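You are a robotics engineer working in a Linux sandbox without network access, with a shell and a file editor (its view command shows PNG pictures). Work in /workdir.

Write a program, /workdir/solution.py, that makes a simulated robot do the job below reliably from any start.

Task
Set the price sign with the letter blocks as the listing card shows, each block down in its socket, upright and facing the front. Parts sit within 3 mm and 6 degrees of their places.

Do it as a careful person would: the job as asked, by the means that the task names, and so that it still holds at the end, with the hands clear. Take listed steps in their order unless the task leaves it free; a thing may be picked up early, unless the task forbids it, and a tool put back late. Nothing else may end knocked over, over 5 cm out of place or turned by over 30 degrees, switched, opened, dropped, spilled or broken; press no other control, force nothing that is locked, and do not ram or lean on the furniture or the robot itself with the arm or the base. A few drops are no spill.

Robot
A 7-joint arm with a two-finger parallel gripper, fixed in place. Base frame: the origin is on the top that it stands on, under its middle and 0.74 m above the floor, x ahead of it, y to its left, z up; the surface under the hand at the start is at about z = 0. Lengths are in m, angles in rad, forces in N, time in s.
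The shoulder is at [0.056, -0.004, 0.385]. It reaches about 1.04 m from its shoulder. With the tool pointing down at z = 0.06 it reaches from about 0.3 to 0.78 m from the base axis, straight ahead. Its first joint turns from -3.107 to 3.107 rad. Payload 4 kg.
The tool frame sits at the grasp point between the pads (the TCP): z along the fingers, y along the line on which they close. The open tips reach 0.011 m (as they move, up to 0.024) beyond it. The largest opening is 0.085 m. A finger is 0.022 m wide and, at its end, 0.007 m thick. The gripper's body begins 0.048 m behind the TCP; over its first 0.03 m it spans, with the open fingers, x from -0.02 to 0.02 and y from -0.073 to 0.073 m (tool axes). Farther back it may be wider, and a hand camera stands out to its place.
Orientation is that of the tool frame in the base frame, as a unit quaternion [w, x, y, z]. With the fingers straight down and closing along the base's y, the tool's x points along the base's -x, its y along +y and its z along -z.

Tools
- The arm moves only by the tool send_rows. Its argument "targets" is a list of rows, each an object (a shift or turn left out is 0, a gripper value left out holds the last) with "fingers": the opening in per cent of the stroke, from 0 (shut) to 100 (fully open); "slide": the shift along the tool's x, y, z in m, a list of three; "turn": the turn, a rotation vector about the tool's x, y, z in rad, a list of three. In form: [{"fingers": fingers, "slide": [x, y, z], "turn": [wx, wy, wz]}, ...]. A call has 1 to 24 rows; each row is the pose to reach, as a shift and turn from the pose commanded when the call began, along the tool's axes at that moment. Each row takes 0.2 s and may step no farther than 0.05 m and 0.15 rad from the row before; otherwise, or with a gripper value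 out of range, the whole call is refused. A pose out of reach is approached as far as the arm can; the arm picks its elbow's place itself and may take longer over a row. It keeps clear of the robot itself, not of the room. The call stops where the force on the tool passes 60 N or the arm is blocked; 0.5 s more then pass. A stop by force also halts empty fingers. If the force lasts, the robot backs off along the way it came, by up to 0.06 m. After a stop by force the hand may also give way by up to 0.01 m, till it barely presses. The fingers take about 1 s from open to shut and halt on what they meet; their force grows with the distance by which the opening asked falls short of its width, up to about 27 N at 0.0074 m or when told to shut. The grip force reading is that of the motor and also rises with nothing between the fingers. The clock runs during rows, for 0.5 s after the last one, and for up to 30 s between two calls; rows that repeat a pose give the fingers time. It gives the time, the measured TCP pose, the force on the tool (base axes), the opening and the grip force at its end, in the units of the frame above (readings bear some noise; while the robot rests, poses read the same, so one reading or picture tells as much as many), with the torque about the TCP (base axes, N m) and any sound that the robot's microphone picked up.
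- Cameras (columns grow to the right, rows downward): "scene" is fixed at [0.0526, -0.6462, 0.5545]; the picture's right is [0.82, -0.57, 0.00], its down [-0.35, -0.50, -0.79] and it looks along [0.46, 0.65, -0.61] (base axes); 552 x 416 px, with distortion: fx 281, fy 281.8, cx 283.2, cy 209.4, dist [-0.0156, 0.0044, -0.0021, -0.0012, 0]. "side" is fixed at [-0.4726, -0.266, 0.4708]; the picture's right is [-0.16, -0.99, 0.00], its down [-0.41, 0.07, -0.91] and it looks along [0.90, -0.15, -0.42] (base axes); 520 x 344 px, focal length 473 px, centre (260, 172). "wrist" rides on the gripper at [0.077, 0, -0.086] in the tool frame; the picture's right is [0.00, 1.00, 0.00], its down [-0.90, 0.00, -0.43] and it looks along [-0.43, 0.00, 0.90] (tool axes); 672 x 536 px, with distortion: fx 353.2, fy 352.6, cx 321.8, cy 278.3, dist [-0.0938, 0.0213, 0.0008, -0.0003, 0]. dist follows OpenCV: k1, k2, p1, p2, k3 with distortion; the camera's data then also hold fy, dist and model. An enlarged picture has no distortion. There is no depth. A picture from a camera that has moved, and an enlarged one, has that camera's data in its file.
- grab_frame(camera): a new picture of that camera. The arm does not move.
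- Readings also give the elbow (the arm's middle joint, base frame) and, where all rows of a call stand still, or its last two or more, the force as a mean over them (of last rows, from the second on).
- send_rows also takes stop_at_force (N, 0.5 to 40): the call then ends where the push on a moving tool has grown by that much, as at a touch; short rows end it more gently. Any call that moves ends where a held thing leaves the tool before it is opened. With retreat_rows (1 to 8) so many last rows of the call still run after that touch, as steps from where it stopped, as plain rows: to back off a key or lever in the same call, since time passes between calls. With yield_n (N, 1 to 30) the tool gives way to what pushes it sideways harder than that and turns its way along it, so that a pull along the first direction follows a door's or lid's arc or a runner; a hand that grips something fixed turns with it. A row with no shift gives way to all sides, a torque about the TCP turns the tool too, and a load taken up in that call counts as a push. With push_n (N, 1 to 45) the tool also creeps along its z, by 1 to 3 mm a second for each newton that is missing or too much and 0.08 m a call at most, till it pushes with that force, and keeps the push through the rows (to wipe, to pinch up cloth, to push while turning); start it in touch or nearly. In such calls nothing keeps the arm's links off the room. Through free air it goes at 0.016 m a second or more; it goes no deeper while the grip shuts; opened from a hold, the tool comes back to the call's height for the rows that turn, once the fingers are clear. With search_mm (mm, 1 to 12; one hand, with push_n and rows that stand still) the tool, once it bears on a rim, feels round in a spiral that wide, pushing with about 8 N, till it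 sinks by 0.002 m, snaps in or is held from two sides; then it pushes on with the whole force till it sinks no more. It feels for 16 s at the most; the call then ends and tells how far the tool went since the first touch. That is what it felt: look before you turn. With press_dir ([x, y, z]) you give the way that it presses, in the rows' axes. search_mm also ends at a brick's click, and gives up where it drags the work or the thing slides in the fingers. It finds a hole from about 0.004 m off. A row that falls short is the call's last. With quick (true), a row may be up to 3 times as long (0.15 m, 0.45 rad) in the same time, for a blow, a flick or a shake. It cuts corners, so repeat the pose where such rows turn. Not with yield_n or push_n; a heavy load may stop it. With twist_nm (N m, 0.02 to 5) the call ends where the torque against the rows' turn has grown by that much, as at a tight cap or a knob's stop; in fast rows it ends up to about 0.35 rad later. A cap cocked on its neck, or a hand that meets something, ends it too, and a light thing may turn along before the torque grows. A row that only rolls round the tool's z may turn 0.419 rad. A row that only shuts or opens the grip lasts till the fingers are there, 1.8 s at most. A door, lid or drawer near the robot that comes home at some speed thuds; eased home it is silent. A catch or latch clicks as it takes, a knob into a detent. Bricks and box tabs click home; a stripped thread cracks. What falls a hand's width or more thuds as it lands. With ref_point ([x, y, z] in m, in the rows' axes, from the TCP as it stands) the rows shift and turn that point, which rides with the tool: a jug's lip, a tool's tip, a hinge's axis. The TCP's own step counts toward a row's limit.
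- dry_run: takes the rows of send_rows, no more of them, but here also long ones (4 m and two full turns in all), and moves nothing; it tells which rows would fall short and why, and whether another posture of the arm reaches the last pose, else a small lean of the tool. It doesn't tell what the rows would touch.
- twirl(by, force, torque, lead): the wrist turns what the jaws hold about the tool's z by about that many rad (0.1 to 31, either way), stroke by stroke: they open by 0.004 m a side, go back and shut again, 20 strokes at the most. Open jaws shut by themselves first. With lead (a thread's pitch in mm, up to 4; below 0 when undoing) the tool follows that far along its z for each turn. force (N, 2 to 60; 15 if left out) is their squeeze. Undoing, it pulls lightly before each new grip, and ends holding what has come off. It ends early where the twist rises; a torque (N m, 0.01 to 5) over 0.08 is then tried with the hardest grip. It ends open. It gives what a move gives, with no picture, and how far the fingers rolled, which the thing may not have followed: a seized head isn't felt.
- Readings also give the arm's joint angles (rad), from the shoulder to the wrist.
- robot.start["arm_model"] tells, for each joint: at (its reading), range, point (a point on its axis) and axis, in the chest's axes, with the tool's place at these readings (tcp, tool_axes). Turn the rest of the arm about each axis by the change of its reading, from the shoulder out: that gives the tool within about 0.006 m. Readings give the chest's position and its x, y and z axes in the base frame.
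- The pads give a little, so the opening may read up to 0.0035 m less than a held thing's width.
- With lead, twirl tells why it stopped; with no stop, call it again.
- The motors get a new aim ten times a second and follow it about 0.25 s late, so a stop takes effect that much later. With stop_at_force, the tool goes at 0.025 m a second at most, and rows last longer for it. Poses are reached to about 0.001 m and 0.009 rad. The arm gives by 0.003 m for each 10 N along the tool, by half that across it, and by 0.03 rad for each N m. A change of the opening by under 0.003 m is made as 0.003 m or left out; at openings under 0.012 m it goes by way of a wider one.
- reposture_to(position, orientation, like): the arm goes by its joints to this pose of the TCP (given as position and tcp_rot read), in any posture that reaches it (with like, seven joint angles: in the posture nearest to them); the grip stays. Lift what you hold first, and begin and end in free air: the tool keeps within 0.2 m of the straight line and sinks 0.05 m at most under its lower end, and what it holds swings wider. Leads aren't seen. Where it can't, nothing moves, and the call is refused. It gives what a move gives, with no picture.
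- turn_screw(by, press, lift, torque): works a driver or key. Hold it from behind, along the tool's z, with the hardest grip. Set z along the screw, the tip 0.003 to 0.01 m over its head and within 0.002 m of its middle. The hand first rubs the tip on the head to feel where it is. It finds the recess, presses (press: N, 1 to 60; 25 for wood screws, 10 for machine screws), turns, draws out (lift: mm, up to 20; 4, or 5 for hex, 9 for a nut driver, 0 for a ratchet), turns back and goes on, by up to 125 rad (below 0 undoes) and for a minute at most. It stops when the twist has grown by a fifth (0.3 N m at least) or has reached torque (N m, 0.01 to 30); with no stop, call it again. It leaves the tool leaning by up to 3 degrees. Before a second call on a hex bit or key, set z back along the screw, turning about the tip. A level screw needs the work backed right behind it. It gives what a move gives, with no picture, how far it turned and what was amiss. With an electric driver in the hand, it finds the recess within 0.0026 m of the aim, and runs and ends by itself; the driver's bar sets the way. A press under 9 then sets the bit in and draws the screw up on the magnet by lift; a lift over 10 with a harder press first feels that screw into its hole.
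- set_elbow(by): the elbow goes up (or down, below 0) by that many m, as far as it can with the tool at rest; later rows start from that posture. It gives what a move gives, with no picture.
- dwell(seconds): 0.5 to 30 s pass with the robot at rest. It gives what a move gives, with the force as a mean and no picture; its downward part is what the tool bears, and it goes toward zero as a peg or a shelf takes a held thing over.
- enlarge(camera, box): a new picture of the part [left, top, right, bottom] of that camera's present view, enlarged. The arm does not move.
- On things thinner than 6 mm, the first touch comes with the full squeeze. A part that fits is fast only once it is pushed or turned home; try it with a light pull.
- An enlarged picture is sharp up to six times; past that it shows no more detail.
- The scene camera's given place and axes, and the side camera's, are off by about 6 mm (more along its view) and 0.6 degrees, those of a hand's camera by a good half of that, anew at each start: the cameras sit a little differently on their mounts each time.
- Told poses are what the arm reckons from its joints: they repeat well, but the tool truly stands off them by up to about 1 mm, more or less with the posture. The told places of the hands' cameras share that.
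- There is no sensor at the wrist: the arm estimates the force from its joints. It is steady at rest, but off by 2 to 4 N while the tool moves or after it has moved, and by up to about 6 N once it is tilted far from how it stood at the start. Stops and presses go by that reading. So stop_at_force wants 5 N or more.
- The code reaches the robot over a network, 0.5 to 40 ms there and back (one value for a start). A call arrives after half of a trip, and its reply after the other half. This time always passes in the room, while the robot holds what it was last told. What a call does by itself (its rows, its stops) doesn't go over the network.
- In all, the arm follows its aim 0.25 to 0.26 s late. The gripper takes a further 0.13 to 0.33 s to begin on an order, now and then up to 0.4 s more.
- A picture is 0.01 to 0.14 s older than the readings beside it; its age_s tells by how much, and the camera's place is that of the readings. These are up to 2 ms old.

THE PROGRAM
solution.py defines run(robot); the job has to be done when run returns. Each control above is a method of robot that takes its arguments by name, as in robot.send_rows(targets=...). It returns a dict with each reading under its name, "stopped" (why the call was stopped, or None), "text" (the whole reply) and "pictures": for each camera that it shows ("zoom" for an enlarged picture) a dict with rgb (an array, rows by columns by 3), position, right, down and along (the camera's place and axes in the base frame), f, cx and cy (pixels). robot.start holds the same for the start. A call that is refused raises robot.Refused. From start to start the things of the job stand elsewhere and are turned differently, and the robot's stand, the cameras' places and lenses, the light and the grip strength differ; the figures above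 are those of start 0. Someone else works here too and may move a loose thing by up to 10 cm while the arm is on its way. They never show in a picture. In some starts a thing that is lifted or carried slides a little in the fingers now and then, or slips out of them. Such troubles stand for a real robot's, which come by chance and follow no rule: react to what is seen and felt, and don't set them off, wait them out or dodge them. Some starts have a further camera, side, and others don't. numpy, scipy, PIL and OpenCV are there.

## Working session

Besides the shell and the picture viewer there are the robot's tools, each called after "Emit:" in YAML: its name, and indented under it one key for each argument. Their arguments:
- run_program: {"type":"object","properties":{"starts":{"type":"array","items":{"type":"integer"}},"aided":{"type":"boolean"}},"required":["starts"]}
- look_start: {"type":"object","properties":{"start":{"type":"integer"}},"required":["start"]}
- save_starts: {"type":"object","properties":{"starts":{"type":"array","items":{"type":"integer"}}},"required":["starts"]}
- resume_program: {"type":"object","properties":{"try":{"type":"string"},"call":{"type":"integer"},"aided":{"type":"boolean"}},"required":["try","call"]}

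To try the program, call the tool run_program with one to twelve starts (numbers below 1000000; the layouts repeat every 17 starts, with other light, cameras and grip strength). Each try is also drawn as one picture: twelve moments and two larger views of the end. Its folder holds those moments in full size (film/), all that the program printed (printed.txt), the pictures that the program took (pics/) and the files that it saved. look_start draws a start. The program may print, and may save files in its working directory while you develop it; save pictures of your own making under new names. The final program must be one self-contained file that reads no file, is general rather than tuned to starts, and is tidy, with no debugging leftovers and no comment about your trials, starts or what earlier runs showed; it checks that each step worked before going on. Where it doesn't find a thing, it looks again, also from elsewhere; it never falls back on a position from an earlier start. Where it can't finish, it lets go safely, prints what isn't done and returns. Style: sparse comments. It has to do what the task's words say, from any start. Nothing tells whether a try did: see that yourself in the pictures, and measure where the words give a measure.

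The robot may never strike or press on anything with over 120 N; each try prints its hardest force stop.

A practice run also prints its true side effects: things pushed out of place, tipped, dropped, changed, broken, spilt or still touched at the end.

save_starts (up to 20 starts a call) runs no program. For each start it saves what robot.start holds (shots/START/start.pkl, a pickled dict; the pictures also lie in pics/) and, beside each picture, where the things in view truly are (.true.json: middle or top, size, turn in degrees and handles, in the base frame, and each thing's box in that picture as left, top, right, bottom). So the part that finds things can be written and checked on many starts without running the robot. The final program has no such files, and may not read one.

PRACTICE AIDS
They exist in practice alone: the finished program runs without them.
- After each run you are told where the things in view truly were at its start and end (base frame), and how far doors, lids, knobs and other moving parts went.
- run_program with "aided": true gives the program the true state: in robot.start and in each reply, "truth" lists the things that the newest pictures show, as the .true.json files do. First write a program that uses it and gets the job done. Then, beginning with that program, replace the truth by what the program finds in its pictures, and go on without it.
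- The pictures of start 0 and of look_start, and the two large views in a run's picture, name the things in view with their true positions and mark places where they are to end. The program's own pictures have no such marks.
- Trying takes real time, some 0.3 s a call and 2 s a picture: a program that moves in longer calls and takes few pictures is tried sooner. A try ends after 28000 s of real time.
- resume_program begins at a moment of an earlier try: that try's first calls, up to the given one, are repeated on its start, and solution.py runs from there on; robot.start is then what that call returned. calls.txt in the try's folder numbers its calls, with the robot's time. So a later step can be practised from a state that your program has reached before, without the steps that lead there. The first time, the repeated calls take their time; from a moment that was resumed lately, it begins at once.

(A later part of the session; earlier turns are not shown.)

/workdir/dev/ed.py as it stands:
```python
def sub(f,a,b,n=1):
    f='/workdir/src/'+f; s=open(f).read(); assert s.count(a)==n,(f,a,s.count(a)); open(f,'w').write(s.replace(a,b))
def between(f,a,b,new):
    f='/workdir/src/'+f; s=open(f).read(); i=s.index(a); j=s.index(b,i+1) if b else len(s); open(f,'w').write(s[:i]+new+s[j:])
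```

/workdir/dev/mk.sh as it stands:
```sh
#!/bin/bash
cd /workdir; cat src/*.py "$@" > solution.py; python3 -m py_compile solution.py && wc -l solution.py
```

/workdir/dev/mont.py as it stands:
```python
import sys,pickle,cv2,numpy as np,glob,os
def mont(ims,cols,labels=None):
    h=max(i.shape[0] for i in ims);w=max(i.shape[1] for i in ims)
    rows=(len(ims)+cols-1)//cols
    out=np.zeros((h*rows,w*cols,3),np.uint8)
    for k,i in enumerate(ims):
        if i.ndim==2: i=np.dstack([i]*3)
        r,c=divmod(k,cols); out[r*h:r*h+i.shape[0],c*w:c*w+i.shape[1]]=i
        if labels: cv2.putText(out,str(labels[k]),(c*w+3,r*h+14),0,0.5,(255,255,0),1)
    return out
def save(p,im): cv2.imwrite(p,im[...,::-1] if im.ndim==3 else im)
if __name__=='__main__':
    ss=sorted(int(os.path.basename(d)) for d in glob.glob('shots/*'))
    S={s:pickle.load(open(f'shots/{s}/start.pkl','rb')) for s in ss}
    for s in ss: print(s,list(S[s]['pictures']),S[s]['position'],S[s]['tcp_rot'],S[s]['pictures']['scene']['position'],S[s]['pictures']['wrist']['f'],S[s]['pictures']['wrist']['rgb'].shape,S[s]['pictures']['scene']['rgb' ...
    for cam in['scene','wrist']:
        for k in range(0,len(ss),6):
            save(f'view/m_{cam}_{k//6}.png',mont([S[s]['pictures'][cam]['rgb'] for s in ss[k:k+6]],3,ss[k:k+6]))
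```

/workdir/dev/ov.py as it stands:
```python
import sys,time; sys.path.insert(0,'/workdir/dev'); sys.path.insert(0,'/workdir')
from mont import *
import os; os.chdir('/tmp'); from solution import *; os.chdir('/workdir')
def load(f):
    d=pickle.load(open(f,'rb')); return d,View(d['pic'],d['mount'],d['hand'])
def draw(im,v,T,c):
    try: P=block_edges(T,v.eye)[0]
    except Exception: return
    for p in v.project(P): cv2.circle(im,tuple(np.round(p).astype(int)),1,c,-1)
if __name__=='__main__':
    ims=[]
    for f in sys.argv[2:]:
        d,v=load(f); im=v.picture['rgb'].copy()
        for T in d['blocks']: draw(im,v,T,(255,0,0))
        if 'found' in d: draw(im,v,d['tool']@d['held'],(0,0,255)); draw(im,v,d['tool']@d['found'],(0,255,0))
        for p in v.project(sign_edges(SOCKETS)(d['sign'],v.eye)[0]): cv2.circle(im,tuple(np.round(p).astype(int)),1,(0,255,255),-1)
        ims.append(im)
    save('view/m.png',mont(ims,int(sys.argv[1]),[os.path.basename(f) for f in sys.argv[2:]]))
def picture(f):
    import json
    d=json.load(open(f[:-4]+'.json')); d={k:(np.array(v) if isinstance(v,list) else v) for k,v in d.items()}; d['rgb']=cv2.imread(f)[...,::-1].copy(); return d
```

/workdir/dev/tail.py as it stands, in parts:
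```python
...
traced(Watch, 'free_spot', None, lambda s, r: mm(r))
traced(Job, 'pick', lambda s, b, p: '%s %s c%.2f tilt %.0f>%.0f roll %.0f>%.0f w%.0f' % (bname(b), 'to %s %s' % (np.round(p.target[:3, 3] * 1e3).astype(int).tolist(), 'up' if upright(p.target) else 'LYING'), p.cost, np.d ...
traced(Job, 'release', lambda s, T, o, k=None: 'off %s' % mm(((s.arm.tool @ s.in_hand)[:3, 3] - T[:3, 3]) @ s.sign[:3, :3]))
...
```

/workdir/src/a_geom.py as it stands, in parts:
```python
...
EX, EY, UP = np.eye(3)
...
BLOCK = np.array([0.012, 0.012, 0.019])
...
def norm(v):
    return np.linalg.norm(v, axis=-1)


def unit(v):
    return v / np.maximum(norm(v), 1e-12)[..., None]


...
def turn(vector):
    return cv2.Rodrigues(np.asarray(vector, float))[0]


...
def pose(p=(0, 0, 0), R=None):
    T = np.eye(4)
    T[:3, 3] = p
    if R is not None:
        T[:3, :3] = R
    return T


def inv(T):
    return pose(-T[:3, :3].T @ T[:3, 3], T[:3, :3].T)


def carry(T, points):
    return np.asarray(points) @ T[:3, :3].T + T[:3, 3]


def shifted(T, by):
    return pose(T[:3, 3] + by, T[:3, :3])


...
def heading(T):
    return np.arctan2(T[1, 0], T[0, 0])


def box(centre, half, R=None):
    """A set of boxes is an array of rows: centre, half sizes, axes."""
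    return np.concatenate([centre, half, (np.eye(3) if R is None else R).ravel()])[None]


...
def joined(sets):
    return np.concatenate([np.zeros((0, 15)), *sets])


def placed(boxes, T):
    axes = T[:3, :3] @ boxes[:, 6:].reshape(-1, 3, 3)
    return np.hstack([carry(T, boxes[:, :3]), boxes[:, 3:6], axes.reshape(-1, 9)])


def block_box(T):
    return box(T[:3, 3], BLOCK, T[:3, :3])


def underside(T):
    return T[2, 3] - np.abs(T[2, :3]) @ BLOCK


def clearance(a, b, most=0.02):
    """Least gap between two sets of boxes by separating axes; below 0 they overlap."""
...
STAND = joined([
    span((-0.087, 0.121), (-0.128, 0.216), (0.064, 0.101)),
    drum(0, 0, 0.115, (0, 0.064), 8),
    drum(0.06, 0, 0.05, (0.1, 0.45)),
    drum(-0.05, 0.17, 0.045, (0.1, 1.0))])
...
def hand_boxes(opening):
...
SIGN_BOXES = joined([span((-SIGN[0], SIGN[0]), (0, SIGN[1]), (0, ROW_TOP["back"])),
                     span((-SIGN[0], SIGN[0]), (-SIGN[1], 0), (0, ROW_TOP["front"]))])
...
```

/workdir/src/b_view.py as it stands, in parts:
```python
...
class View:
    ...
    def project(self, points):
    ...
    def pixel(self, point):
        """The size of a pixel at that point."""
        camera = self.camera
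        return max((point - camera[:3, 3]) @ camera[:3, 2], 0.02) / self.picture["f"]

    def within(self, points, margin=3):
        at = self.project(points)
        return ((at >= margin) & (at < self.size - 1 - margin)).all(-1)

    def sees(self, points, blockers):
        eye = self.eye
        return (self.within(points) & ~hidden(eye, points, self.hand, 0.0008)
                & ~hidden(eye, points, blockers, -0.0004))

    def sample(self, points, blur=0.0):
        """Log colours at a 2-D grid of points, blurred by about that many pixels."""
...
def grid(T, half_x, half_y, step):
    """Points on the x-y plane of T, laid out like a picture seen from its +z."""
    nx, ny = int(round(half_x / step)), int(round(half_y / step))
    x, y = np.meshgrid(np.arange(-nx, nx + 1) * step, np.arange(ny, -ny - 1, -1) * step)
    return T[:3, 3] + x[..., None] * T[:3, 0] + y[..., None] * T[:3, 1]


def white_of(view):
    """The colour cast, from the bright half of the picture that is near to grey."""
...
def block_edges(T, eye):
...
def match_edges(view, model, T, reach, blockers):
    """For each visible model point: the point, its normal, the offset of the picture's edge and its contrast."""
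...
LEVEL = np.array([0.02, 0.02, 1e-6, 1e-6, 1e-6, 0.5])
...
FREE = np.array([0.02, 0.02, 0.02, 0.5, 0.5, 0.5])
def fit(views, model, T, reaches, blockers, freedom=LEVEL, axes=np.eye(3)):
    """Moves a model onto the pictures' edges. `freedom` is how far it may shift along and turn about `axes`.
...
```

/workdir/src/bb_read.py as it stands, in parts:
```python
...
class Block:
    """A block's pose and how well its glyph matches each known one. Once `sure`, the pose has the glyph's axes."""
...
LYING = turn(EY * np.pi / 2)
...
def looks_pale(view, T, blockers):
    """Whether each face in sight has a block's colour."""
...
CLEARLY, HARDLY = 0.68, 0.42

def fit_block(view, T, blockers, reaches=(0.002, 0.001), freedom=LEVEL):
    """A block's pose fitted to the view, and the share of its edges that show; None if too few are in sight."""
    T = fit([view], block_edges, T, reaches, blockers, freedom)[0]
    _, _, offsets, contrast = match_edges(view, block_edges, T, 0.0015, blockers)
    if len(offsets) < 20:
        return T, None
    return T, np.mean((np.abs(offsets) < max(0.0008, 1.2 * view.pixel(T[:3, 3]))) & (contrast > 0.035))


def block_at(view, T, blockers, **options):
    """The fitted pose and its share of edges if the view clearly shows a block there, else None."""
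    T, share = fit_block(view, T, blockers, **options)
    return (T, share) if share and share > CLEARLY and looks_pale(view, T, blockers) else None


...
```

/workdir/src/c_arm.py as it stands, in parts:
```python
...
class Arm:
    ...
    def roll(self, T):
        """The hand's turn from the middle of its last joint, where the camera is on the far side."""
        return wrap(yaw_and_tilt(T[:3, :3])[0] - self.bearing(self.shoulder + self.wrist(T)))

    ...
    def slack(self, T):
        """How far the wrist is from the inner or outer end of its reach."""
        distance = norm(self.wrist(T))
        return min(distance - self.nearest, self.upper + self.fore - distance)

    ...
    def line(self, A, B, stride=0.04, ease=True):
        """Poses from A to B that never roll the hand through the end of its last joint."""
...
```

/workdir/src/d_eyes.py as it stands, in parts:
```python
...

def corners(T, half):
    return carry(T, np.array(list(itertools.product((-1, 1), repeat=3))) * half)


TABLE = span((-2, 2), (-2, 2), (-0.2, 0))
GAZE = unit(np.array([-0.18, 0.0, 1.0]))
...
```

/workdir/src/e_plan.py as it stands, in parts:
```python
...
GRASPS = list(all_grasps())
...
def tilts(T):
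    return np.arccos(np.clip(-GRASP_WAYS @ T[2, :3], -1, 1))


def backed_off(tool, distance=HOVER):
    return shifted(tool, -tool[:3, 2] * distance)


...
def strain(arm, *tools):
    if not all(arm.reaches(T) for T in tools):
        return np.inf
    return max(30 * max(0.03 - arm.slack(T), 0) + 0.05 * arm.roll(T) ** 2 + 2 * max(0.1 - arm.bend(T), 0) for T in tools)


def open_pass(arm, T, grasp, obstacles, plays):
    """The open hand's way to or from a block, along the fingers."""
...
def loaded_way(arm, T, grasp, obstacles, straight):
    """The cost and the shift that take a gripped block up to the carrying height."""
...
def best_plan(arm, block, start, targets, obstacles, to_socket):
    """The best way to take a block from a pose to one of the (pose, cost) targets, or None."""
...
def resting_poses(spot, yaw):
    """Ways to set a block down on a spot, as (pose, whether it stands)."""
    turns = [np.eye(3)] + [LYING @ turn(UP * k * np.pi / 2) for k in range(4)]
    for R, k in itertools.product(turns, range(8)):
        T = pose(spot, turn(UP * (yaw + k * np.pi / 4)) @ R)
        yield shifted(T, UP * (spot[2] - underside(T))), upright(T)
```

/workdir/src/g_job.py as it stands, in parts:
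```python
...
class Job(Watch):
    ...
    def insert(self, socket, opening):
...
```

View /workdir/view/m.png

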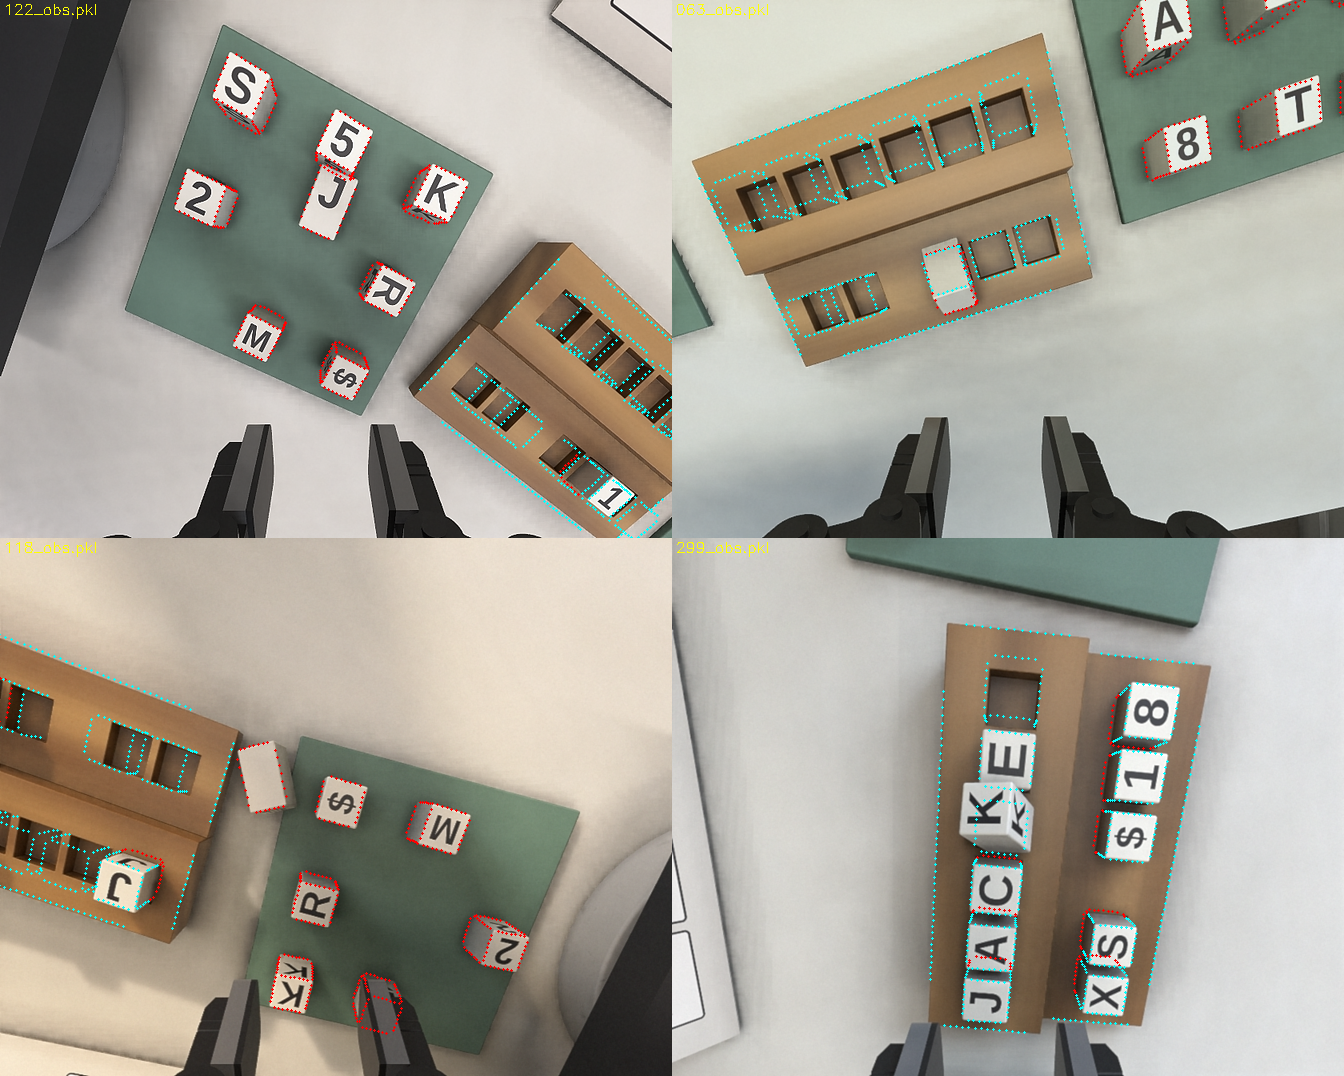

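```bash
cd /workdir; cat >> src/bb_read.py <<'E'
def facing(way):
    """Axes whose z lies along a way that isn't straight down."""
    return turn(unit(np.cross(UP, way)) * np.arccos(np.clip(unit(way)[2], -1, 1)))


@functools.cache
def attitudes(step, bins):
    """All ways that a block can be turned to a camera on its z, with the place and slope of its edges in steps."""
    eye, turns, marks = UP * 0.25, [], []
    for k, spin in itertools.product(range(170), np.arange(7) * np.pi / 14):
        R = turn(UP * 2.4 * k) @ turn(EX * np.arccos((k + 0.5) / 170)) @ turn(UP * spin)
        points = block_edges(pose(R=R), eye)[0].reshape(-1, 7, 3)[:, [1, 5]]
        flat = points[..., :2] * (eye[2] / (eye[2] - points[..., 2:])) * [1, -1] / step
        way = flat[:, 1] - flat[:, 0]
        slope = np.round(np.arctan2(way[:, 1], way[:, 0]) / np.pi * bins) % bins
        rows = np.column_stack([np.repeat(slope, 2), np.round(flat.reshape(-1, 2)[:, ::-1])])
        turns.append(R)
        marks.append(np.resize(rows, (18, 3)))
    return turns, np.array(marks, int)


def leaning_blocks(view, centre, half, known):
    """Poses in any attitude at which the view shows a block besides the known things; their depth is rough."""
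    step, bins, rim = 0.0015, 12, 18
    turns, marks = attitudes(step, bins)
    sight, guesses = view.eye - centre, []
    for height in (0.018, 0.045, 0.072):
        middle = centre + sight * (height - centre[2]) / sight[2]
        points = grid(pose(middle, facing(sight)), *[half + rim * step] * 2, step)
        colours = view.sample(points, 0.4 * step / view.pixel(middle))
        gx, gy = (cv2.Scharr(colours, cv2.CV_32F, *d) / 16 for d in ((1, 0), (0, 1)))
        edges = []
        for angle in np.arange(bins) * np.pi / bins:
            c, s = np.cos(angle), np.sin(angle)
            edge = np.maximum(norm(gy * c - gx * s) - 1.5 * norm(gx * c + gy * s) - 0.012, 0) * view.within(points)
            stroke = cv2.line(np.zeros((7, 7), np.float32), *(tuple(np.round(3 + k * np.array([c, s])).astype(int).tolist())
                                                               for k in (-3, 3)), 1)
            edge = cv2.filter2D((edge / (edge + 0.05)).astype(np.float32), -1, stroke / stroke.sum())
            edges.append(4 * np.log(1 + cv2.dilate(edge, np.ones((2, 2))) / 0.05))
        inner = points[rim:-rim, rim:-rim]
        windows = np.lib.stride_tricks.sliding_window_view(np.array(edges, np.uint8), inner.shape[:2], (1, 2))
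        scores = sum(windows[m[:, 0], m[:, 1] + rim, m[:, 2] + rim] for m in marks.transpose(1, 0, 2))
        best = scores.max(0)
        for r, c in zip(*np.nonzero((best == cv2.dilate(best, np.ones((5, 5)))) & (best > 100))):
            T = pose(inner[r, c], facing(view.eye - inner[r, c]) @ turns[scores[:, r, c].argmax()])
            guesses.append((best[r, c], T))
    return guesses


E
cat > dev/t_lean.py <<'E'
import sys; sys.path.insert(0,'/workdir/dev')
from ov import *
ims=[]
for f in sys.argv[1:]:
    d,v=load(f); im=v.picture['rgb'].copy()
    blocks=[T for T in d['before']]
    known=joined([STAND,placed(SIGN_BOXES,d['sign']),*map(block_box,blocks)])
    t=time.time(); g=leaning_blocks(v,d['centre'],d['half'],known); t1=time.time()-t
    g.sort(key=lambda x:-int(x[0]))
    print(f,len(g),'%.1fs'%t1)
    n=0
    for s,T in g:
        ray=unit(T[:3,3]-v.eye)
        if any(norm(np.cross(B[:3,3]-v.eye,ray))<0.008 for B in blocks): continue
        T2,share=fit_block(v,T,known,(0.003,0.002,0.0015,0.001),FREE)
        tr=min((t for t in d['truth'] if t['name'].endswith('block')),key=lambda t:norm(T2[:3,3]-t['centre']))
        print('  ',s,np.round(T2[:3,3]*1e3),share and round(share,2),looks_pale(v,T2,known),'tilt',round(np.degrees(np.arccos(abs(T2[2,2])))),tr['name'],np.round((T2[:3,3]-tr['centre'])*1e3,1),tr['tilt'])
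        if share and share>0.68: draw(im,v,T2,(255,0,0) if looks_pale(v,T2,known) else (0,0,255))
        n+=1
        if n>=8: break
    ims.append(im)
save('view/m.png',mont(ims,2,[os.path.basename(f) for f in sys.argv[1:]]))
E
dev/mk.sh; python3 dev/t_lean.py runs/013_start15/122_obs.pkl runs/013_start17/063_obs.pkl runs/013_start16/118_obs.pkl runs/013_start14/299_obs.pkl
```

```text
1779 solution.py
runs/013_start15/122_obs.pkl 1071 0.9s
   208 [244. -48.  25.] 1.0 True tilt 19 letter m block [ 1.1 -6.1 -2. ] 0
   207 [243.  50.  19.] 1.0 True tilt 88 letter j block [-0.7 -0.9 -1.2] 90
   207 [243.  50.  19.] 1.0 True tilt 88 letter j block [-0.9 -0.8 -1.5] 90
   206 [241.  50.  38.] 0.65 False tilt 88 letter j block [-3.4 -0.5 17.7] 90
   196 [311.  24.  25.] 0.83 False tilt 72 letter r block [ 9.  -0.2 -2.2] 0
   194 [242.  53.  13.] 0.67 True tilt 18 letter j block [-1.5  1.8 -7.1] 90
   192 [186.  13.  81.] 0.41 True tilt 17 digit two block [ 8.3 -4.4 53.5] 0
   191 [370.   3.  54.] 0.44 False tilt 40 letter r block [ 68.2 -20.7  27.3] 0
runs/013_start17/063_obs.pkl 806 0.4s
   208 [ 295. -311.   17.] None True tilt 17 digit one block [  2.  101.4 -14.1] 125
   208 [ 257. -371.   22.] 0.85 False tilt 5 digit one block [-36.4  40.9  -9.3] 125
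   208 [ 300. -325.   44.] 0.76 False tilt 3 digit one block [ 6.8 87.2 12.9] 125
   208 [ 318. -342.   40.] 0.91 False tilt 9 digit one block [25.2 70.2  9.3] 125
   208 [ 342. -360.   41.] 0.94 False tilt 7 digit one block [48.8 52.1 10.3] 125
   208 [ 342. -356.   38.] 1.0 False tilt 16 digit one block [49.3 56.   6.6] 125
   207 [ 365. -379.   40.] 1.0 False tilt 8 digit one block [71.6 32.8  9.4] 125
   207 [ 363. -379.   39.] 0.97 False tilt 3 digit one block [70.2 32.5  8.3] 125
runs/013_start16/118_obs.pkl 968 0.4s
   208 [416. -42.  47.] 0.57 False tilt 27 letter j block [ 10.1 -77.2  -3.5] 0
   206 [295.  82.  34.] 0.92 True tilt 7 letter k block [-0.7 -2.2  7. ] 0
   204 [436. -35.  19.] 0.81 False tilt 37 letter j block [ 29.7 -70.2 -32.4] 0
   204 [429. -30.   9.] 0.71 False tilt 17 letter j block [ 23.5 -65.3 -42.1] 0
   204 [429. -32.   8.] 0.77 False tilt 12 letter j block [ 23.3 -66.9 -42.6] 0
   204 [425. -34.  16.] 0.91 False tilt 3 letter j block [ 19.2 -69.2 -35.3] 0
   204 [396. -32.  18.] 0.88 False tilt 4 letter s block [52.4  8.6  1.1] 83
   202 [404. -33.  18.] 0.86 False tilt 25 letter s block [59.7  8.1  0.7] 83
runs/013_start14/299_obs.pkl 1039 0.4s
   212 [564.   8.  49.] 0.77 False tilt 14 letter e block [26.2 -4.7 -1.6] 0
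   211 [404. -55.  21.] None True tilt 28 letter x block [-9.7 -7.2 -7.7] 0
   211 [417. -47.  46.] 0.62 True tilt 23 letter x block [ 3.2  0.6 17. ] 0
   210 [565. -59.  35.] 0.35 True tilt 24 digit eight block [ 0.6 -3.4  6.5] 0
   207 [564.   8.  50.] 0.77 False tilt 14 letter e block [25.6 -4.9 -0.9] 0
   204 [570.  12.  15.] None True tilt 12 letter e block [ 32.5  -0.8 -35.7] 0
   204 [572.  12.  15.] None True tilt 12 letter e block [ 34.   -0.8 -35.7] 0
   204 [570.  11.  15.] None True tilt 12 letter e block [ 32.5  -2.3 -35.7] 0
```

```bash
cd /workdir; PYTHONPATH=dev python3 - <<'E'
from ed import *
between('bb_read.py','@functools.cache\ndef attitudes',None,'''SLOPES = 12


@functools.cache
def attitudes(step):
    """All ways that a block can be turned to a camera on its z, each with probes for its edges and its inside.

    A probe is a layer (the edge's slope, or one more for the inside), a row and a column."""
    eye, turns, probes = UP * 0.25, [], []

    def flat(points):
        return points[:, 1::-1] * [-1, 1] * eye[2] / (eye[2] - points[:, 2:]) / step

    for k, spin in itertools.product(range(170), np.arange(7) * np.pi / 14):
        T = pose(R=turn(UP * 2.4 * k) @ turn(EX * np.arccos((k + 0.5) / 170)) @ turn(UP * spin))
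        points, ways, _ = (v.reshape(-1, 7, 3)[:, [1, 5]].reshape(-1, 3) for v in (*block_edges(T, eye)[:2], np.zeros((7, 3))))
        slopes = np.round(np.arctan2(*(flat(points + ways * step) - flat(points)).T) / np.pi * SLOPES) % SLOPES
        inside = np.column_stack([np.full(8, SLOPES), flat(corners(T, BLOCK * 0.65))])
        turns.append(T[:3, :3])
        probes.append(np.vstack([np.resize(np.column_stack([slopes, flat(points)]), (18, 3)), inside]))
    return turns, np.round(probes).astype(int)


def block_layers(view, points, step, explained):
    """On a grid of points: how well an edge of each slope shows, and where a block's colour is unexplained."""
    colours = view.sample(points, 0.4 * step / view.pixel(points.mean((0, 1))))
    gx, gy = (cv2.Scharr(colours, cv2.CV_32F, *d) / 16 for d in ((1, 0), (0, 1)))
    layers = []
    for angle in np.arange(SLOPES) * np.pi / SLOPES:
        c, s = np.cos(angle), np.sin(angle)
        edge = np.maximum(norm(gy * c - gx * s) - 1.5 * norm(gx * c + gy * s) - 0.012, 0)
        dx, dy = round(3 * c), round(3 * s)
        stroke = cv2.line(np.zeros((7, 7), np.float32), (3 - dx, 3 - dy), (3 + dx, 3 + dy), 1)
        edge = cv2.filter2D((edge / (edge + 0.04)).astype(np.float32), -1, stroke / stroke.sum())
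        layers.append(3 * np.log(1 + cv2.dilate(edge, np.ones((2, 2))) / 0.1))
    r, g, b = np.moveaxis(colours - white_of(view), -1, 0)
    pale = cv2.morphologyEx(np.uint8((g - r < 0.12) & (r - b < 0.3) & (g > np.log(42))), cv2.MORPH_CLOSE, np.ones((4, 4)))
    coarse = points[::2, ::2]
    far = view.eye + 1.5 * (coarse.reshape(-1, 3) - view.eye)
    new = np.uint8(view.sees(far, explained)).reshape(coarse.shape[:2])
    return np.array([*layers, pale * (6 + 8 * cv2.resize(new, pale.shape))], np.uint8)


def leaning_blocks(view, centre, half, solids, explained):
    """Poses in any attitude at which the view shows a block besides the known things; their depth is rough."""
    step, rim = 0.0015, 18
    turns, probes = attitudes(step)
    sight, guesses = view.eye - centre, []
    for height in (0.018, 0.045, 0.072):
        middle = centre + sight * (height - centre[2]) / sight[2]
        points = grid(pose(middle, facing(sight)), *[half + rim * step] * 2, step)
        inner = points[rim:-rim, rim:-rim]
        windows = np.lib.stride_tricks.sliding_window_view(block_layers(view, points, step, explained), inner.shape[:2], (1, 2))
        scores = sum(windows[p[:, 0], p[:, 1] + rim, p[:, 2] + rim] for p in probes.transpose(1, 0, 2))
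        best = scores.max(0)
        for r, c in zip(*np.nonzero((best == cv2.dilate(best, np.ones((3, 3)))) & (best > 150))):
            T = pose(inner[r, c], facing(view.eye - inner[r, c]) @ turns[scores[:, r, c].argmax()])
            guesses.append((best[r, c], T))
    return guesses


''')
E
sed -i 's/leaning_blocks(v,d\[.centre.\],d\[.half.\],known)/leaning_blocks(v,d["centre"],d["half"],known,joined([STAND,*map(block_box,blocks)]))/; /if any(norm(np.cross/d' dev/t_lean.py
dev/mk.sh; python3 dev/t_lean.py runs/013_start15/122_obs.pkl runs/013_start17/063_obs.pkl runs/013_start16/118_obs.pkl runs/013_start14/299_obs.pkl
```

```text
1796 solution.py
runs/013_start15/122_obs.pkl 2589 1.7s
   234 [244.  51.  18.] 1.0 True tilt 87 letter j block [-0.2  0.1 -2.1] 90
   233 [241.  50.  38.] 0.65 False tilt 88 letter j block [-3.4 -0.5 17.7] 90
   233 [244.  50.  20.] 1.0 True tilt 88 letter j block [ 0.3 -1.1  0.3] 90
   224 [244.  53.  13.] 0.67 True tilt 18 letter j block [-0.1  1.9 -6.7] 90
   218 [244.  43.  12.] 0.75 True tilt 2 letter j block [ 0.2 -8.  -7.8] 90
   218 [245.  43.  12.] 0.75 True tilt 2 letter j block [ 0.8 -7.8 -7.7] 90
   218 [244.  43.  12.] 0.75 True tilt 3 letter j block [ 0.2 -8.1 -7.7] 90
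   218 [245.  42.  12.] 0.55 True tilt 4 letter j block [ 0.9 -8.9 -8.1] 90
runs/013_start17/063_obs.pkl 1715 1.0s
   238 [ 321. -428.   22.] 1.0 False tilt 3 digit one block [ 28.  -16.   -8.8] 125
   235 [ 343. -447.   22.] 1.0 False tilt 6 digit one block [ 50.  -35.3  -8.8] 125
   235 [ 320. -429.   23.] 1.0 False tilt 2 digit one block [ 27.4 -17.   -8.4] 125
   233 [ 342. -448.   22.] 1.0 False tilt 6 digit one block [ 49.  -36.4  -8.7] 125
   232 [ 298. -413.   55.] 0.82 True tilt 89 digit one block [ 4.6 -1.3 23.9] 125
   231 [ 294. -412.   31.] 0.95 True tilt 56 digit one block [1.  0.1 0.3] 125
   230 [ 301. -418.   88.] 0.79 True tilt 88 digit one block [ 7.9 -6.3 57.2] 125
   228 [ 300. -405.   24.] 0.61 True tilt 90 digit one block [ 7.2  6.5 -6.5] 125
runs/013_start16/118_obs.pkl 1854 1.0s
   232 [344. -40.   6.] 0.25 True tilt 77 letter s block [  0.5   0.8 -11.3] 83
   223 [345. -44.  48.] 0.71 True tilt 88 letter s block [ 0.7 -2.8 31.2] 83
   217 [351. -40.  28.] 0.49 True tilt 87 letter s block [ 6.8  1.  10.8] 83
   216 [344. -43.  48.] 0.68 True tilt 88 letter s block [ 0.  -2.4 31.1] 83
   216 [347. -44.  69.] 0.33 True tilt 77 letter s block [ 3.5 -3.4 52.5] 83
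   214 [340. -42.  57.] 0.67 True tilt 15 letter s block [-3.7 -0.9 39.6] 83
   212 [343. -34.  -7.] 0.62 True tilt 6 letter s block [ -0.7   7.4 -23.8] 83
   212 [343. -46.  65.] 0.64 True tilt 85 letter s block [-1.3 -4.6 48.1] 83
runs/013_start14/299_obs.pkl 3802 1.1s
   238 [564.   8.  49.] 0.77 False tilt 14 letter e block [26.2 -4.7 -1.6] 0
   238 [564.   8.  49.] 0.77 False tilt 14 letter e block [26.  -4.7 -1.7] 0
   238 [564.   8.  49.] 0.77 False tilt 14 letter e block [25.9 -4.7 -1.6] 0
   236 [570.  11.  15.] None True tilt 12 letter e block [ 32.5  -2.3 -35.7] 0
   236 [572.  11.  15.] None True tilt 13 letter e block [ 34.   -2.3 -35.7] 0
   236 [564.   8.  50.] 0.77 False tilt 14 letter e block [25.6 -4.9 -0.9] 0
   230 [514.  23.  48.] 0.83 True tilt 5 letter k block [  3.3   7.4 -13.6] 26
   228 [515.  24.  18.] None True tilt 2 letter e block [-23.   11.2 -33.2] 0
```

```bash
cd /workdir; PYTHONPATH=dev python3 - <<'E'
from ed import *
between('bb_read.py','def fit_block(view','def block_at(','''def edge_share(view, T, blockers):
    """The share of a block's edges that show in the view; None if too few are in sight."""
    _, _, offsets, contrast = match_edges(view, block_edges, T, 0.0015, blockers)
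    if len(offsets) < 20:
        return None
    return np.mean((np.abs(offsets) < max(0.0008, 1.2 * view.pixel(T[:3, 3]))) & (contrast > 0.035))


def fit_block(view, T, blockers, reaches=(0.002, 0.001), freedom=LEVEL):
    T = fit([view], block_edges, T, reaches, blockers, freedom)[0]
    return T, edge_share(view, T, blockers)


''')
between('bb_read.py','def facing(way)',None,'''# ---------------------------------------------------------------- blocks that lean

ATTITUDES = np.array([turn(UP * 2.4 * k) @ turn(EX * np.arccos((k + 0.5) / 170)) @ turn(UP * spin * np.pi / 14)
                      for k in range(170) for spin in range(7)])
SLOPES = 12
DOT = 0.0015


def block_layers(view, points, explained):
    """On a grid of points: how well an edge of each slope shows, and lastly where a block's colour is unexplained."""
    colours = view.sample(points, 0.4 * DOT / view.pixel(points.mean((0, 1))))
    gx, gy = (cv2.Scharr(colours, cv2.CV_32F, *d) / 16 for d in ((1, 0), (0, 1)))
    layers = []
    for angle in np.arange(SLOPES) * np.pi / SLOPES:
        c, s = np.cos(angle), np.sin(angle)
        edge = np.maximum(norm(gy * c - gx * s) - 1.5 * norm(gx * c + gy * s) - 0.012, 0)
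        dx, dy = round(3 * c), round(3 * s)
        stroke = cv2.line(np.zeros((7, 7), np.float32), (3 - dx, 3 - dy), (3 + dx, 3 + dy), 1)
        edge = cv2.filter2D((edge / (edge + 0.04)).astype(np.float32), -1, stroke / stroke.sum())
        layers.append(3 * np.log(1 + cv2.dilate(edge, np.ones((2, 2))) / 0.1))
    r, g, b = np.moveaxis(colours - white_of(view), -1, 0)
    pale = cv2.morphologyEx(np.uint8((g - r < 0.12) & (r - b < 0.22) & (g > np.log(42))), cv2.MORPH_CLOSE, np.ones((4, 4)))
    beyond = view.eye + 1.5 * (points[::2, ::2] - view.eye)
    new = np.uint8(view.sees(beyond.reshape(-1, 3), explained)).reshape(beyond.shape[:2])
    return np.uint8([*layers, pale * (5 + 7 * cv2.resize(new, pale.shape))]) * view.within(points)


def block_scores(view, spots, explained):
    """How much of a block shows, by attitude and by dot of a plane across the line of sight; and each spot's dot."""
    sight = view.eye - spots.mean(0)
    plane = pose(spots.mean(0), turn(unit(np.cross(UP, sight)) * np.arccos(unit(sight)[2])))
    turns = plane[:3, :3].T @ ATTITUDES
    near = np.where(turns[:, 2] > 0, BLOCK, -BLOCK)

    def dots(local):
        return local[:, 1::-1] * [-1, 1] * norm(sight) / (norm(sight) - local[:, 2:]) / DOT

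    def probe(point):
        return dots((turns @ (near * point)[..., None])[..., 0])

    probes = [(SLOPES, probe(point)) for point in corners(np.eye(4), 0.65)]
    for k, sides in itertools.product(range(3), ((0.97, 0.97), (0.97, -0.97), (-0.97, 0.97))):
        a, b = (probe(np.roll([end, *sides], k)) for end in (-0.48, 0.48))
        slope = np.round(np.arctan2(*(b - a).T) / np.pi * SLOPES).astype(int) % SLOPES
        probes += [(slope, a), (slope, b)]
    at = np.round(dots(carry(inv(plane), spots))).astype(int)
    half, rim = np.abs(at).max(), 20
    layers = block_layers(view, grid(plane, *[(half + rim) * DOT] * 2, DOT), explained)
    windows = np.lib.stride_tricks.sliding_window_view(layers, [2 * half + 1] * 2, (1, 2))
    scores = sum(windows[(layer, *np.round(rim + offset).astype(int).T)] for layer, offset in probes)
    return scores.reshape(len(turns), -1), (at + half) @ [2 * half + 1, 1]


def agreement(views, T, blockers):
    """How well the views that have a block in sight bear its pose out, and their number."""
    shares = [share * looks_pale(view, T, blockers) for view in views if (share := edge_share(view, T, blockers)) is not None]
    return ((np.mean(shares) + min(shares)) / 2 if shares else 0), len(shares)


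def leaning_block(views, centre, half, solids, explained):
    """The pose, in any attitude, of a further block that the views agree on; or None."""
    guesses = []
    for height in (0.026, 0.07):
        spots = np.concatenate([grid(pose([*centre[:2], height + z]), half, half, 0.002).reshape(-1, 3)
                                for z in np.arange(-7, 15) * 0.002])
        maps = [block_scores(view, spots, explained) for view in views]
        likely = np.argsort(-sum(scores.max(0)[dot].astype(int) for scores, dot in maps))[:20000]
        total = sum(scores[:, dot[likely]].astype(np.int16) for scores, dot in maps)
        best = total.max(0)
        for _ in range(25):
            k = best.argmax()
            guesses.append(pose(spots[likely[k]], ATTITUDES[total[:, k].argmax()]))
            best[norm(spots[likely] - spots[likely[k]]) < 0.005] = 0
    found, most = None, CLEARLY
    for T in guesses:
        T = fit(views, block_edges, T, (0.003, 0.002, 0.0015, 0.001), solids, FREE)[0]
        share, count = agreement(views, T, solids)
        if share > most and count > 1 and underside(T) > -0.003 and clearance(block_box(T), explained) > -0.003:
            found, most = T, share
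    if DBG: print('   best', most)
    return found
DBG = 1

''')
sub('d_eyes.py','''def corners(T, half):
    return carry(T, np.array(list(itertools.product((-1, 1), repeat=3))) * half)


''','')
sub('a_geom.py','''def underside(T):''','''def corners(T, half):
    return carry(T, np.array(list(itertools.product((-1, 1), repeat=3))) * half)


def underside(T):''')
E
cat > dev/t_lean.py <<'E'
import sys; sys.path.insert(0,'/workdir/dev')
from ov import *
ims=[]
for arg in sys.argv[1:]:
    run,ns=arg.split(':'); L=[load(f'runs/{run}/{n}_obs.pkl') for n in ns.split(',')]
    d=L[0][0]; views=[v for _,v in L]
    blocks=[T for T in d['before']]
    known=joined([STAND,placed(SIGN_BOXES,d['sign']),*map(block_box,blocks)])
    t=time.time(); T=leaning_block(views,d['centre'],0.1,known,joined([STAND,*map(block_box,blocks)])); t1=time.time()-t
    print(arg,'%.1fs'%t1,[np.round(unit(v.eye-d['centre']),2).tolist() for v in views])
    if T is not None:
        tr=min((t for t in d['truth'] if t['name'].endswith('block')),key=lambda t:norm(T[:3,3]-t['centre']))
        print('  ',np.round(T[:3,3]*1e3),[edge_share(v,T,known) for v in views],'tilt',round(np.degrees(np.arccos(abs(T[2,2])))),tr['name'],np.round((T[:3,3]-tr['centre'])*1e3,1),tr['tilt'])
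    for v in views[:3]:
        im=v.picture['rgb'].copy()
        if T is not None:
            draw(im,v,T,(255,0,0)); x,y=np.clip(v.project(T[:3,3]).astype(int),110,v.size-110); im=cv2.resize(im[y-110:y+110,x-110:x+110],None,fx=1.5,fy=1.5)
        else: im=cv2.resize(im,(330,330))
        ims.append(im)
    ims+=[np.zeros((330,330,3),np.uint8)]*(3-len(views[:3]))
save('view/m.png',mont(ims,3))
E
dev/mk.sh; ls runs/013_start14/*.pkl | xargs -n1 basename | tr '\n' ' ' | cut -c1-700; echo; python3 dev/t_lean.py 013_start17:063,067,081 013_start16:118,121,162
```

```text
1817 solution.py
024_obs.pkl 027_obs.pkl 030_obs.pkl 033_obs.pkl 057_obs.pkl 087_hold.pkl 203_obs.pkl 206_obs.pkl 230_obs.pkl 299_obs.pkl 302_obs.pkl 305_obs.pkl 308_obs.pkl 311_obs.pkl 314_obs.pkl 317_obs.pkl 320_obs.pkl 323_obs.pkl 326_obs.pkl 329_obs.pkl 332_obs.pkl 335_obs.pkl 338_obs.pkl 341_obs.pkl 345_obs.pkl 348_obs.pkl 352_obs.pkl 355_obs.pkl 358_obs.pkl 362_obs.pkl 366_obs.pkl 369_obs.pkl 372_obs.pkl 375_obs.pkl 378_obs.pkl 381_obs.pkl 384_obs.pkl 387_obs.pkl 390_obs.pkl 393_obs.pkl 397_obs.pkl 400_obs.pkl 403_obs.pkl 407_obs.pkl 410_obs.pkl 414_obs.pkl 417_obs.pkl 420_obs.pkl 424_obs.pkl 427_obs.pkl 430_obs.pkl 433_obs.pkl 436_obs.pkl 439_obs.pkl 442_obs.pkl 445_obs.pkl 448_obs.pkl 451_obs.pkl 454

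   best 0.9636363636363636
013_start17:063,067,081 5.0s [[0.03, 0.01, 1.0], [-0.02, -0.69, 0.72], [-0.11, 0.07, 0.99]]
   [ 294. -412.   31.] [np.float64(0.9454545454545454), np.float64(1.0), np.float64(1.0)] tilt 56 digit one block [ 0.9  0.4 -0.1] 125
   best 0.8386243386243386
013_start16:118,121,162 5.9s [[0.01, -0.03, 1.0], [0.05, -0.8, 0.6], [0.05, -0.8, 0.59]]
   [344. -41.  16.] [np.float64(0.7777777777777778), np.float64(0.9365079365079365), np.float64(0.9841269841269841)] tilt 83 letter s block [ 0.2 -0.  -0.9] 83
```

```bash
cd /workdir; python3 - <<'E'
import sys; sys.path.insert(0,'/workdir/dev')
from ov import *
import glob
for f in sorted(glob.glob('runs/013_start14/3[0-4]*_obs.pkl')):
    d,v=load(f); p=np.array([.511,.016,.062]); print(f[-11:-8],np.round(d['centre']*1e3),np.round(unit(v.eye-p),2),v.within(p[None],30)[0],end=' | ')
E
python3 dev/t_lean.py 013_start17:063,067,081 013_start16:118,121,162 013_start14:299,314,305
```

```text
302 [488. -57.  48.] [-0.05 -0.31  0.95] True | 305 [498. 102.  48.] [-0.01  0.34  0.94] True | 308 [648. -66.  48.] [ 0.51 -0.3   0.81] False | 311 [657.  93.  48.] [0.54 0.26 0.8 ] False | 314 [510.  15.  48.] [ 0.01 -0.63  0.78] True | 317 [329. -48.  48.] [-0.59 -0.25  0.77] False | 320 [338. 111.  48.] [-0.56  0.28  0.78] False | 323 [ 479. -217.   48.] [-0.1  -0.72  0.69] False | 326 [ 639. -226.   48.] [ 0.34 -0.69  0.64] False | 329 [ 320. -208.   48.] [-0.5  -0.61  0.61] False | 332 [808. -76.  48.] [ 0.76 -0.26  0.59] False | 335 [817.  84.  48.] [0.79 0.15 0.6 ] False | 338 [169. -39.  48.] [-0.69 -0.13  0.71] False | 341 [178. 120.  48.] [-0.79  0.22  0.57] False | 345 [ 799. -235.   48.] [ 0.64 -0.57  0.51] False | 348 [ 160. -199.   48.] [-0.75 -0.45  0.49] False |    best 0.9636363636363636
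013_start17:063,067,081 5.0s [[0.03, 0.01, 1.0], [-0.02, -0.69, 0.72], [-0.11, 0.07, 0.99]]
   [ 294. -412.   31.] [np.float64(0.9454545454545454), np.float64(1.0), np.float64(1.0)] tilt 56 digit one block [ 0.9  0.4 -0.1] 125
   best 0.8386243386243386
013_start16:118,121,162 5.9s [[0.01, -0.03, 1.0], [0.05, -0.8, 0.6], [0.05, -0.8, 0.59]]
   [344. -41.  16.] [np.float64(0.7777777777777778), np.float64(0.9365079365079365), np.float64(0.9841269841269841)] tilt 83 letter s block [ 0.2 -0.  -0.9] 83
   best 0.9259259259259258
013_start14:299,314,305 4.7s [[0.04, -0.01, 1.0], [0.01, -0.6, 0.8], [-0.01, 0.33, 0.94]]
   [511.  17.  62.] [np.float64(1.0), np.float64(0.8888888888888888), np.float64(1.0)] tilt 26 letter k block [ 0.1  1.3 -0.3] 26
```

View /workdir/view/m.png

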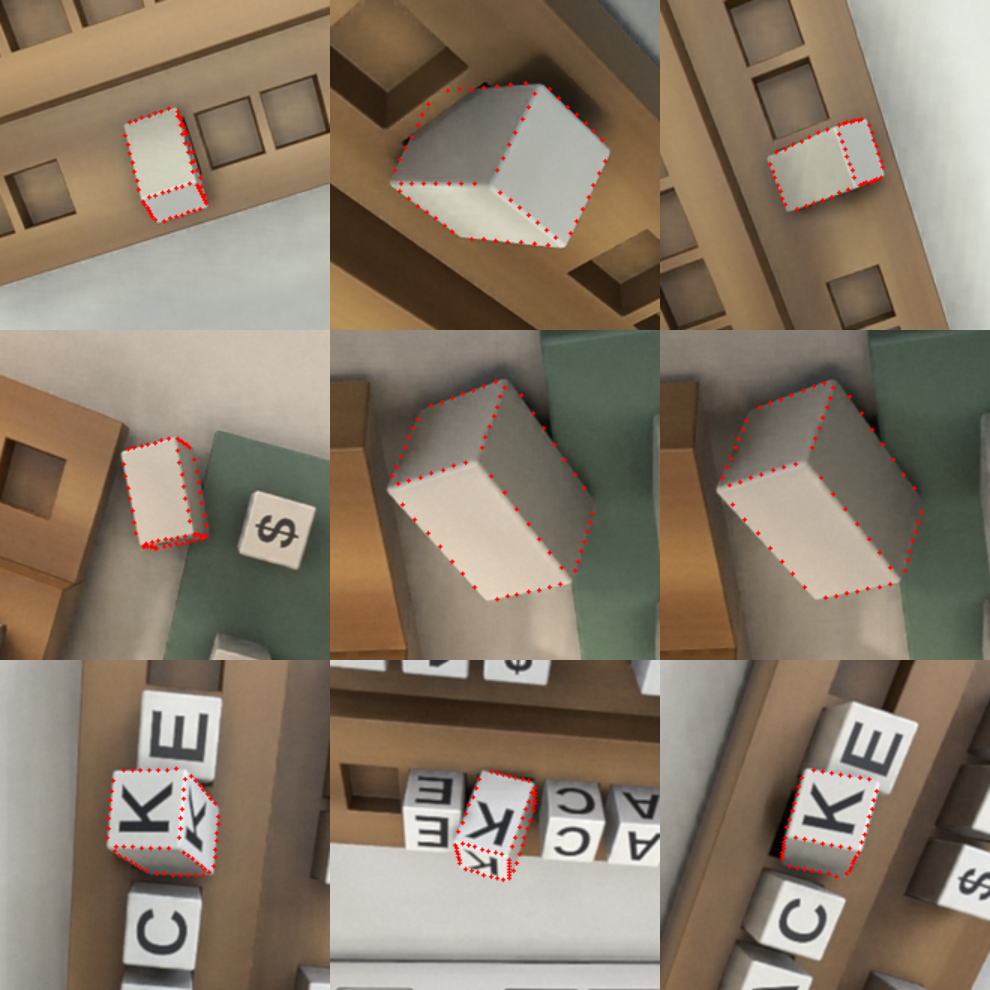

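```bash
cd /workdir; cat > dev/t_hem.py <<'E'
import sys; sys.path.insert(0,'/workdir/dev')
from ov import *
class R: start=pickle.load(open('shots/15/start.pkl','rb'))
arm=Arm(R); d,v=load('runs/013_start15/122_obs.pkl')
J=min(d['blocks'],key=lambda T:norm(T[:3,3]-[.244,.05,.02])); print(np.round(J,3))
obs=joined([TABLE,STAND,placed(SIGN_BOXES,d['sign']),box([.2415,.0169,0],[.095,.095,.008]),*(block_box(T) for T in d['blocks'] if T is not J)])
for g,t in zip(GRASPS,tilts(J)):
    if t<0.55 and g.cost in (0,0.5):
        tool=J@g.pose
        p=open_pass(arm,J,g,obs,(0.016,0.009))
        print(np.round(g.pose[:3,3]*1e3),'tilt %.0f'%np.degrees(t),'slack %.0f roll %.0f'%(arm.slack(tool)*1e3,np.degrees(arm.roll(tool))),'strain %.1f'%strain(arm,tool,backed_off(tool)),'shut %.1f'%(1e3*clearance(placed(hand_boxes(.024),tool),obs)),'open %.1f'%(1e3*clearance(placed(hand_boxes(.033),tool),obs)),'%.1f'%p.cost,'%.1f'%loaded_way(arm,J,g,obs,None)[0]) if abs(g.pose[2,3])<0.1 and GRASPS.index(g) % 9 in (3,) else None
E
sed -i 's/GRASPS.index(g) % 9 in (3,)/k%9==3/; s/for g,t in zip(GRASPS,tilts(J)):/for k,(g,t) in enumerate(zip(GRASPS,tilts(J))):/' dev/t_hem.py; python3 dev/t_hem.py; grep -A8 '196.4 #126' runs/013_start15/log.txt | cut -c1-330
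```

```text
[[ 0.994  0.    -0.111  0.244]
 [ 0.111 -0.     0.994  0.05 ]
 [ 0.    -1.    -0.     0.02 ]
 [ 0.     0.     0.     1.   ]]
[ -0. -14.  -5.] tilt 30 slack 0 roll 125 strain inf shut -0.4 open -2.3 inf inf
[ -0. -15.  -3.] tilt 22 slack -24 roll 116 strain inf shut 0.4 open -0.2 inf inf
[ -0. -16.  -1.] tilt 15 slack -42 roll 105 strain inf shut 1.4 open 1.5 inf inf
[ -0. -16.   1.] tilt 7 slack -50 roll 93 strain inf shut 2.6 open 3.3 inf inf
[ -0. -16.   3.] tilt 0 slack -48 roll 80 strain inf shut 4.0 open 4.7 inf inf
[ -0. -16.   5.] tilt 8 slack -36 roll 68 strain inf shut 1.9 open 2.6 inf inf
[ -0. -16.   7.] tilt 15 slack -16 roll 58 strain inf shut -0.8 open -0.5 inf inf
[ -0. -15.   9.] tilt 23 slack 10 roll 50 strain inf shut -4.8 open -0.5 inf inf
[ -0. -14.  11.] tilt 30 slack 41 roll 44 strain 0.0 shut -5.0 open -0.5 inf inf
[ -0. -14.  11.] tilt 30 slack 41 roll -136 strain 0.3 shut -5.0 open -0.5 inf inf
[ -0. -15.   9.] tilt 23 slack 10 roll -130 strain inf shut -4.8 open -0.5 inf inf
[ -0. -16.   7.] tilt 15 slack -16 roll -122 strain inf shut -0.8 open -0.5 inf inf
[ -0. -16.   5.] tilt 8 slack -36 roll -112 strain inf shut 1.9 open 2.6 inf inf
[ -0. -16.   3.] tilt 0 slack -48 roll -100 strain inf shut 4.0 open 4.7 inf inf
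[ -0. -16.   1.] tilt 7 slack -50 roll -87 strain inf shut 2.6 open 3.3 inf inf
[ -0. -16.  -1.] tilt 15 slack -42 roll -75 strain inf shut 1.4 open 1.5 inf inf
[ -0. -15.  -3.] tilt 22 slack -24 roll -64 strain inf shut 0.4 open -0.2 inf inf
[ -0. -14.  -5.] tilt 30 slack 0 roll -55 strain inf shut -0.4 open -2.3 inf inf
 196.4 #126 free_spot -> [450.0, -151.2, 0.0]
 200.5 #129 STUCK step no grasp for the block
 200.5 #130 pick C to [466, 53, 51] up c0.17 tilt 0>0 roll -12>74 w24
 213.0 #135   pre [-0.8, 0.5, 25.9] true [-0.9, -0.5, 26.2] up [-0.1, -2.0, -1000.0]
 218.2 #139 DROP C [727.9, 70.9, 129.7] 0.0
 218.2 #139 STUCK step the arm stopped on its way (dropped)
 219.5 #140 search C
 221.3 #143 observe [727.9, 70.9, 48.0] gone [] new C(727,71,27)1.00
 221.3 #143 search -> True
```

```bash
cd /workdir; cat > dev/t_hem.py <<'E'
import sys; sys.path.insert(0,'/workdir/dev')
from ov import *
rng=np.random.default_rng(0)
class R: start=pickle.load(open('shots/15/start.pkl','rb'))
arm=Arm(R); d,v=load('runs/013_start15/024_obs.pkl')
B=[T for T in d['blocks'] if T[0,3]<0.35]; sign=d['sign']
board=box([.2415,.0169,0],[.095,.095,.008],turn(UP*0.06))
fixed=joined([TABLE,STAND,placed(SIGN_BOXES,sign),board])
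targets=[(T,0 if s else 6) for T,s in resting_poses(carry(sign,[0,-.14,0]),heading(sign))]
res=[]; t0=time.time()
while len(res)<int(sys.argv[1]):
    keep=[T for T in B if rng.random()<0.8]
    p=np.array([rng.uniform(.13,.36),rng.uniform(-.1,.13),0]); 
    T=pose(p+UP*0.0121,turn(UP*rng.uniform(0,7))@LYING)
    if clearance(block_box(T),board)<0: T=shifted(T,UP*0.008)
    obs=joined([fixed,*map(block_box,keep)])
    if clearance(block_box(T),obs)<0: continue
    b=Block(T); plan=best_plan(arm,b,b.T,targets,obs,False)
    fix=None
    if plan is None:
        fix=0
        for N in keep:
            if norm((N-T)[:3,3])<0.09:
                rest=[block_box(K) for K in keep if K is not N]
                if best_plan(arm,b,b.T,targets,joined([fixed,*rest]),False):
                    n=Block(N); fix=max(fix,1+bool(best_plan(arm,n,n.T,targets,joined([fixed,*rest,block_box(T)]),False)))
    res.append((p[0],plan is not None,fix))
r=np.array([(a,b,-1 if c is None else c) for a,b,c in res])
for lo,hi in ((.13,.17),(.17,.21),(.21,.27),(.27,.36)):
    m=r[(r[:,0]>=lo)&(r[:,0]<hi)]; print(lo,hi,len(m),'plan %.2f'%m[:,1].mean(),'neighbour fixes %.2f'%(m[:,2]==2).mean(),'stuck %.2f'%np.isin(m[:,2],(0,1)).mean())
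print(time.time()-t0)
E
python3 dev/t_hem.py 200
```

```text
0.13 0.17 43 plan 0.35 neighbour fixes 0.56 stuck 0.09
0.17 0.21 30 plan 0.77 neighbour fixes 0.13 stuck 0.10
0.21 0.27 41 plan 0.78 neighbour fixes 0.22 stuck 0.00
0.27 0.36 86 plan 0.98 neighbour fixes 0.02 stuck 0.00
58.314024925231934
```

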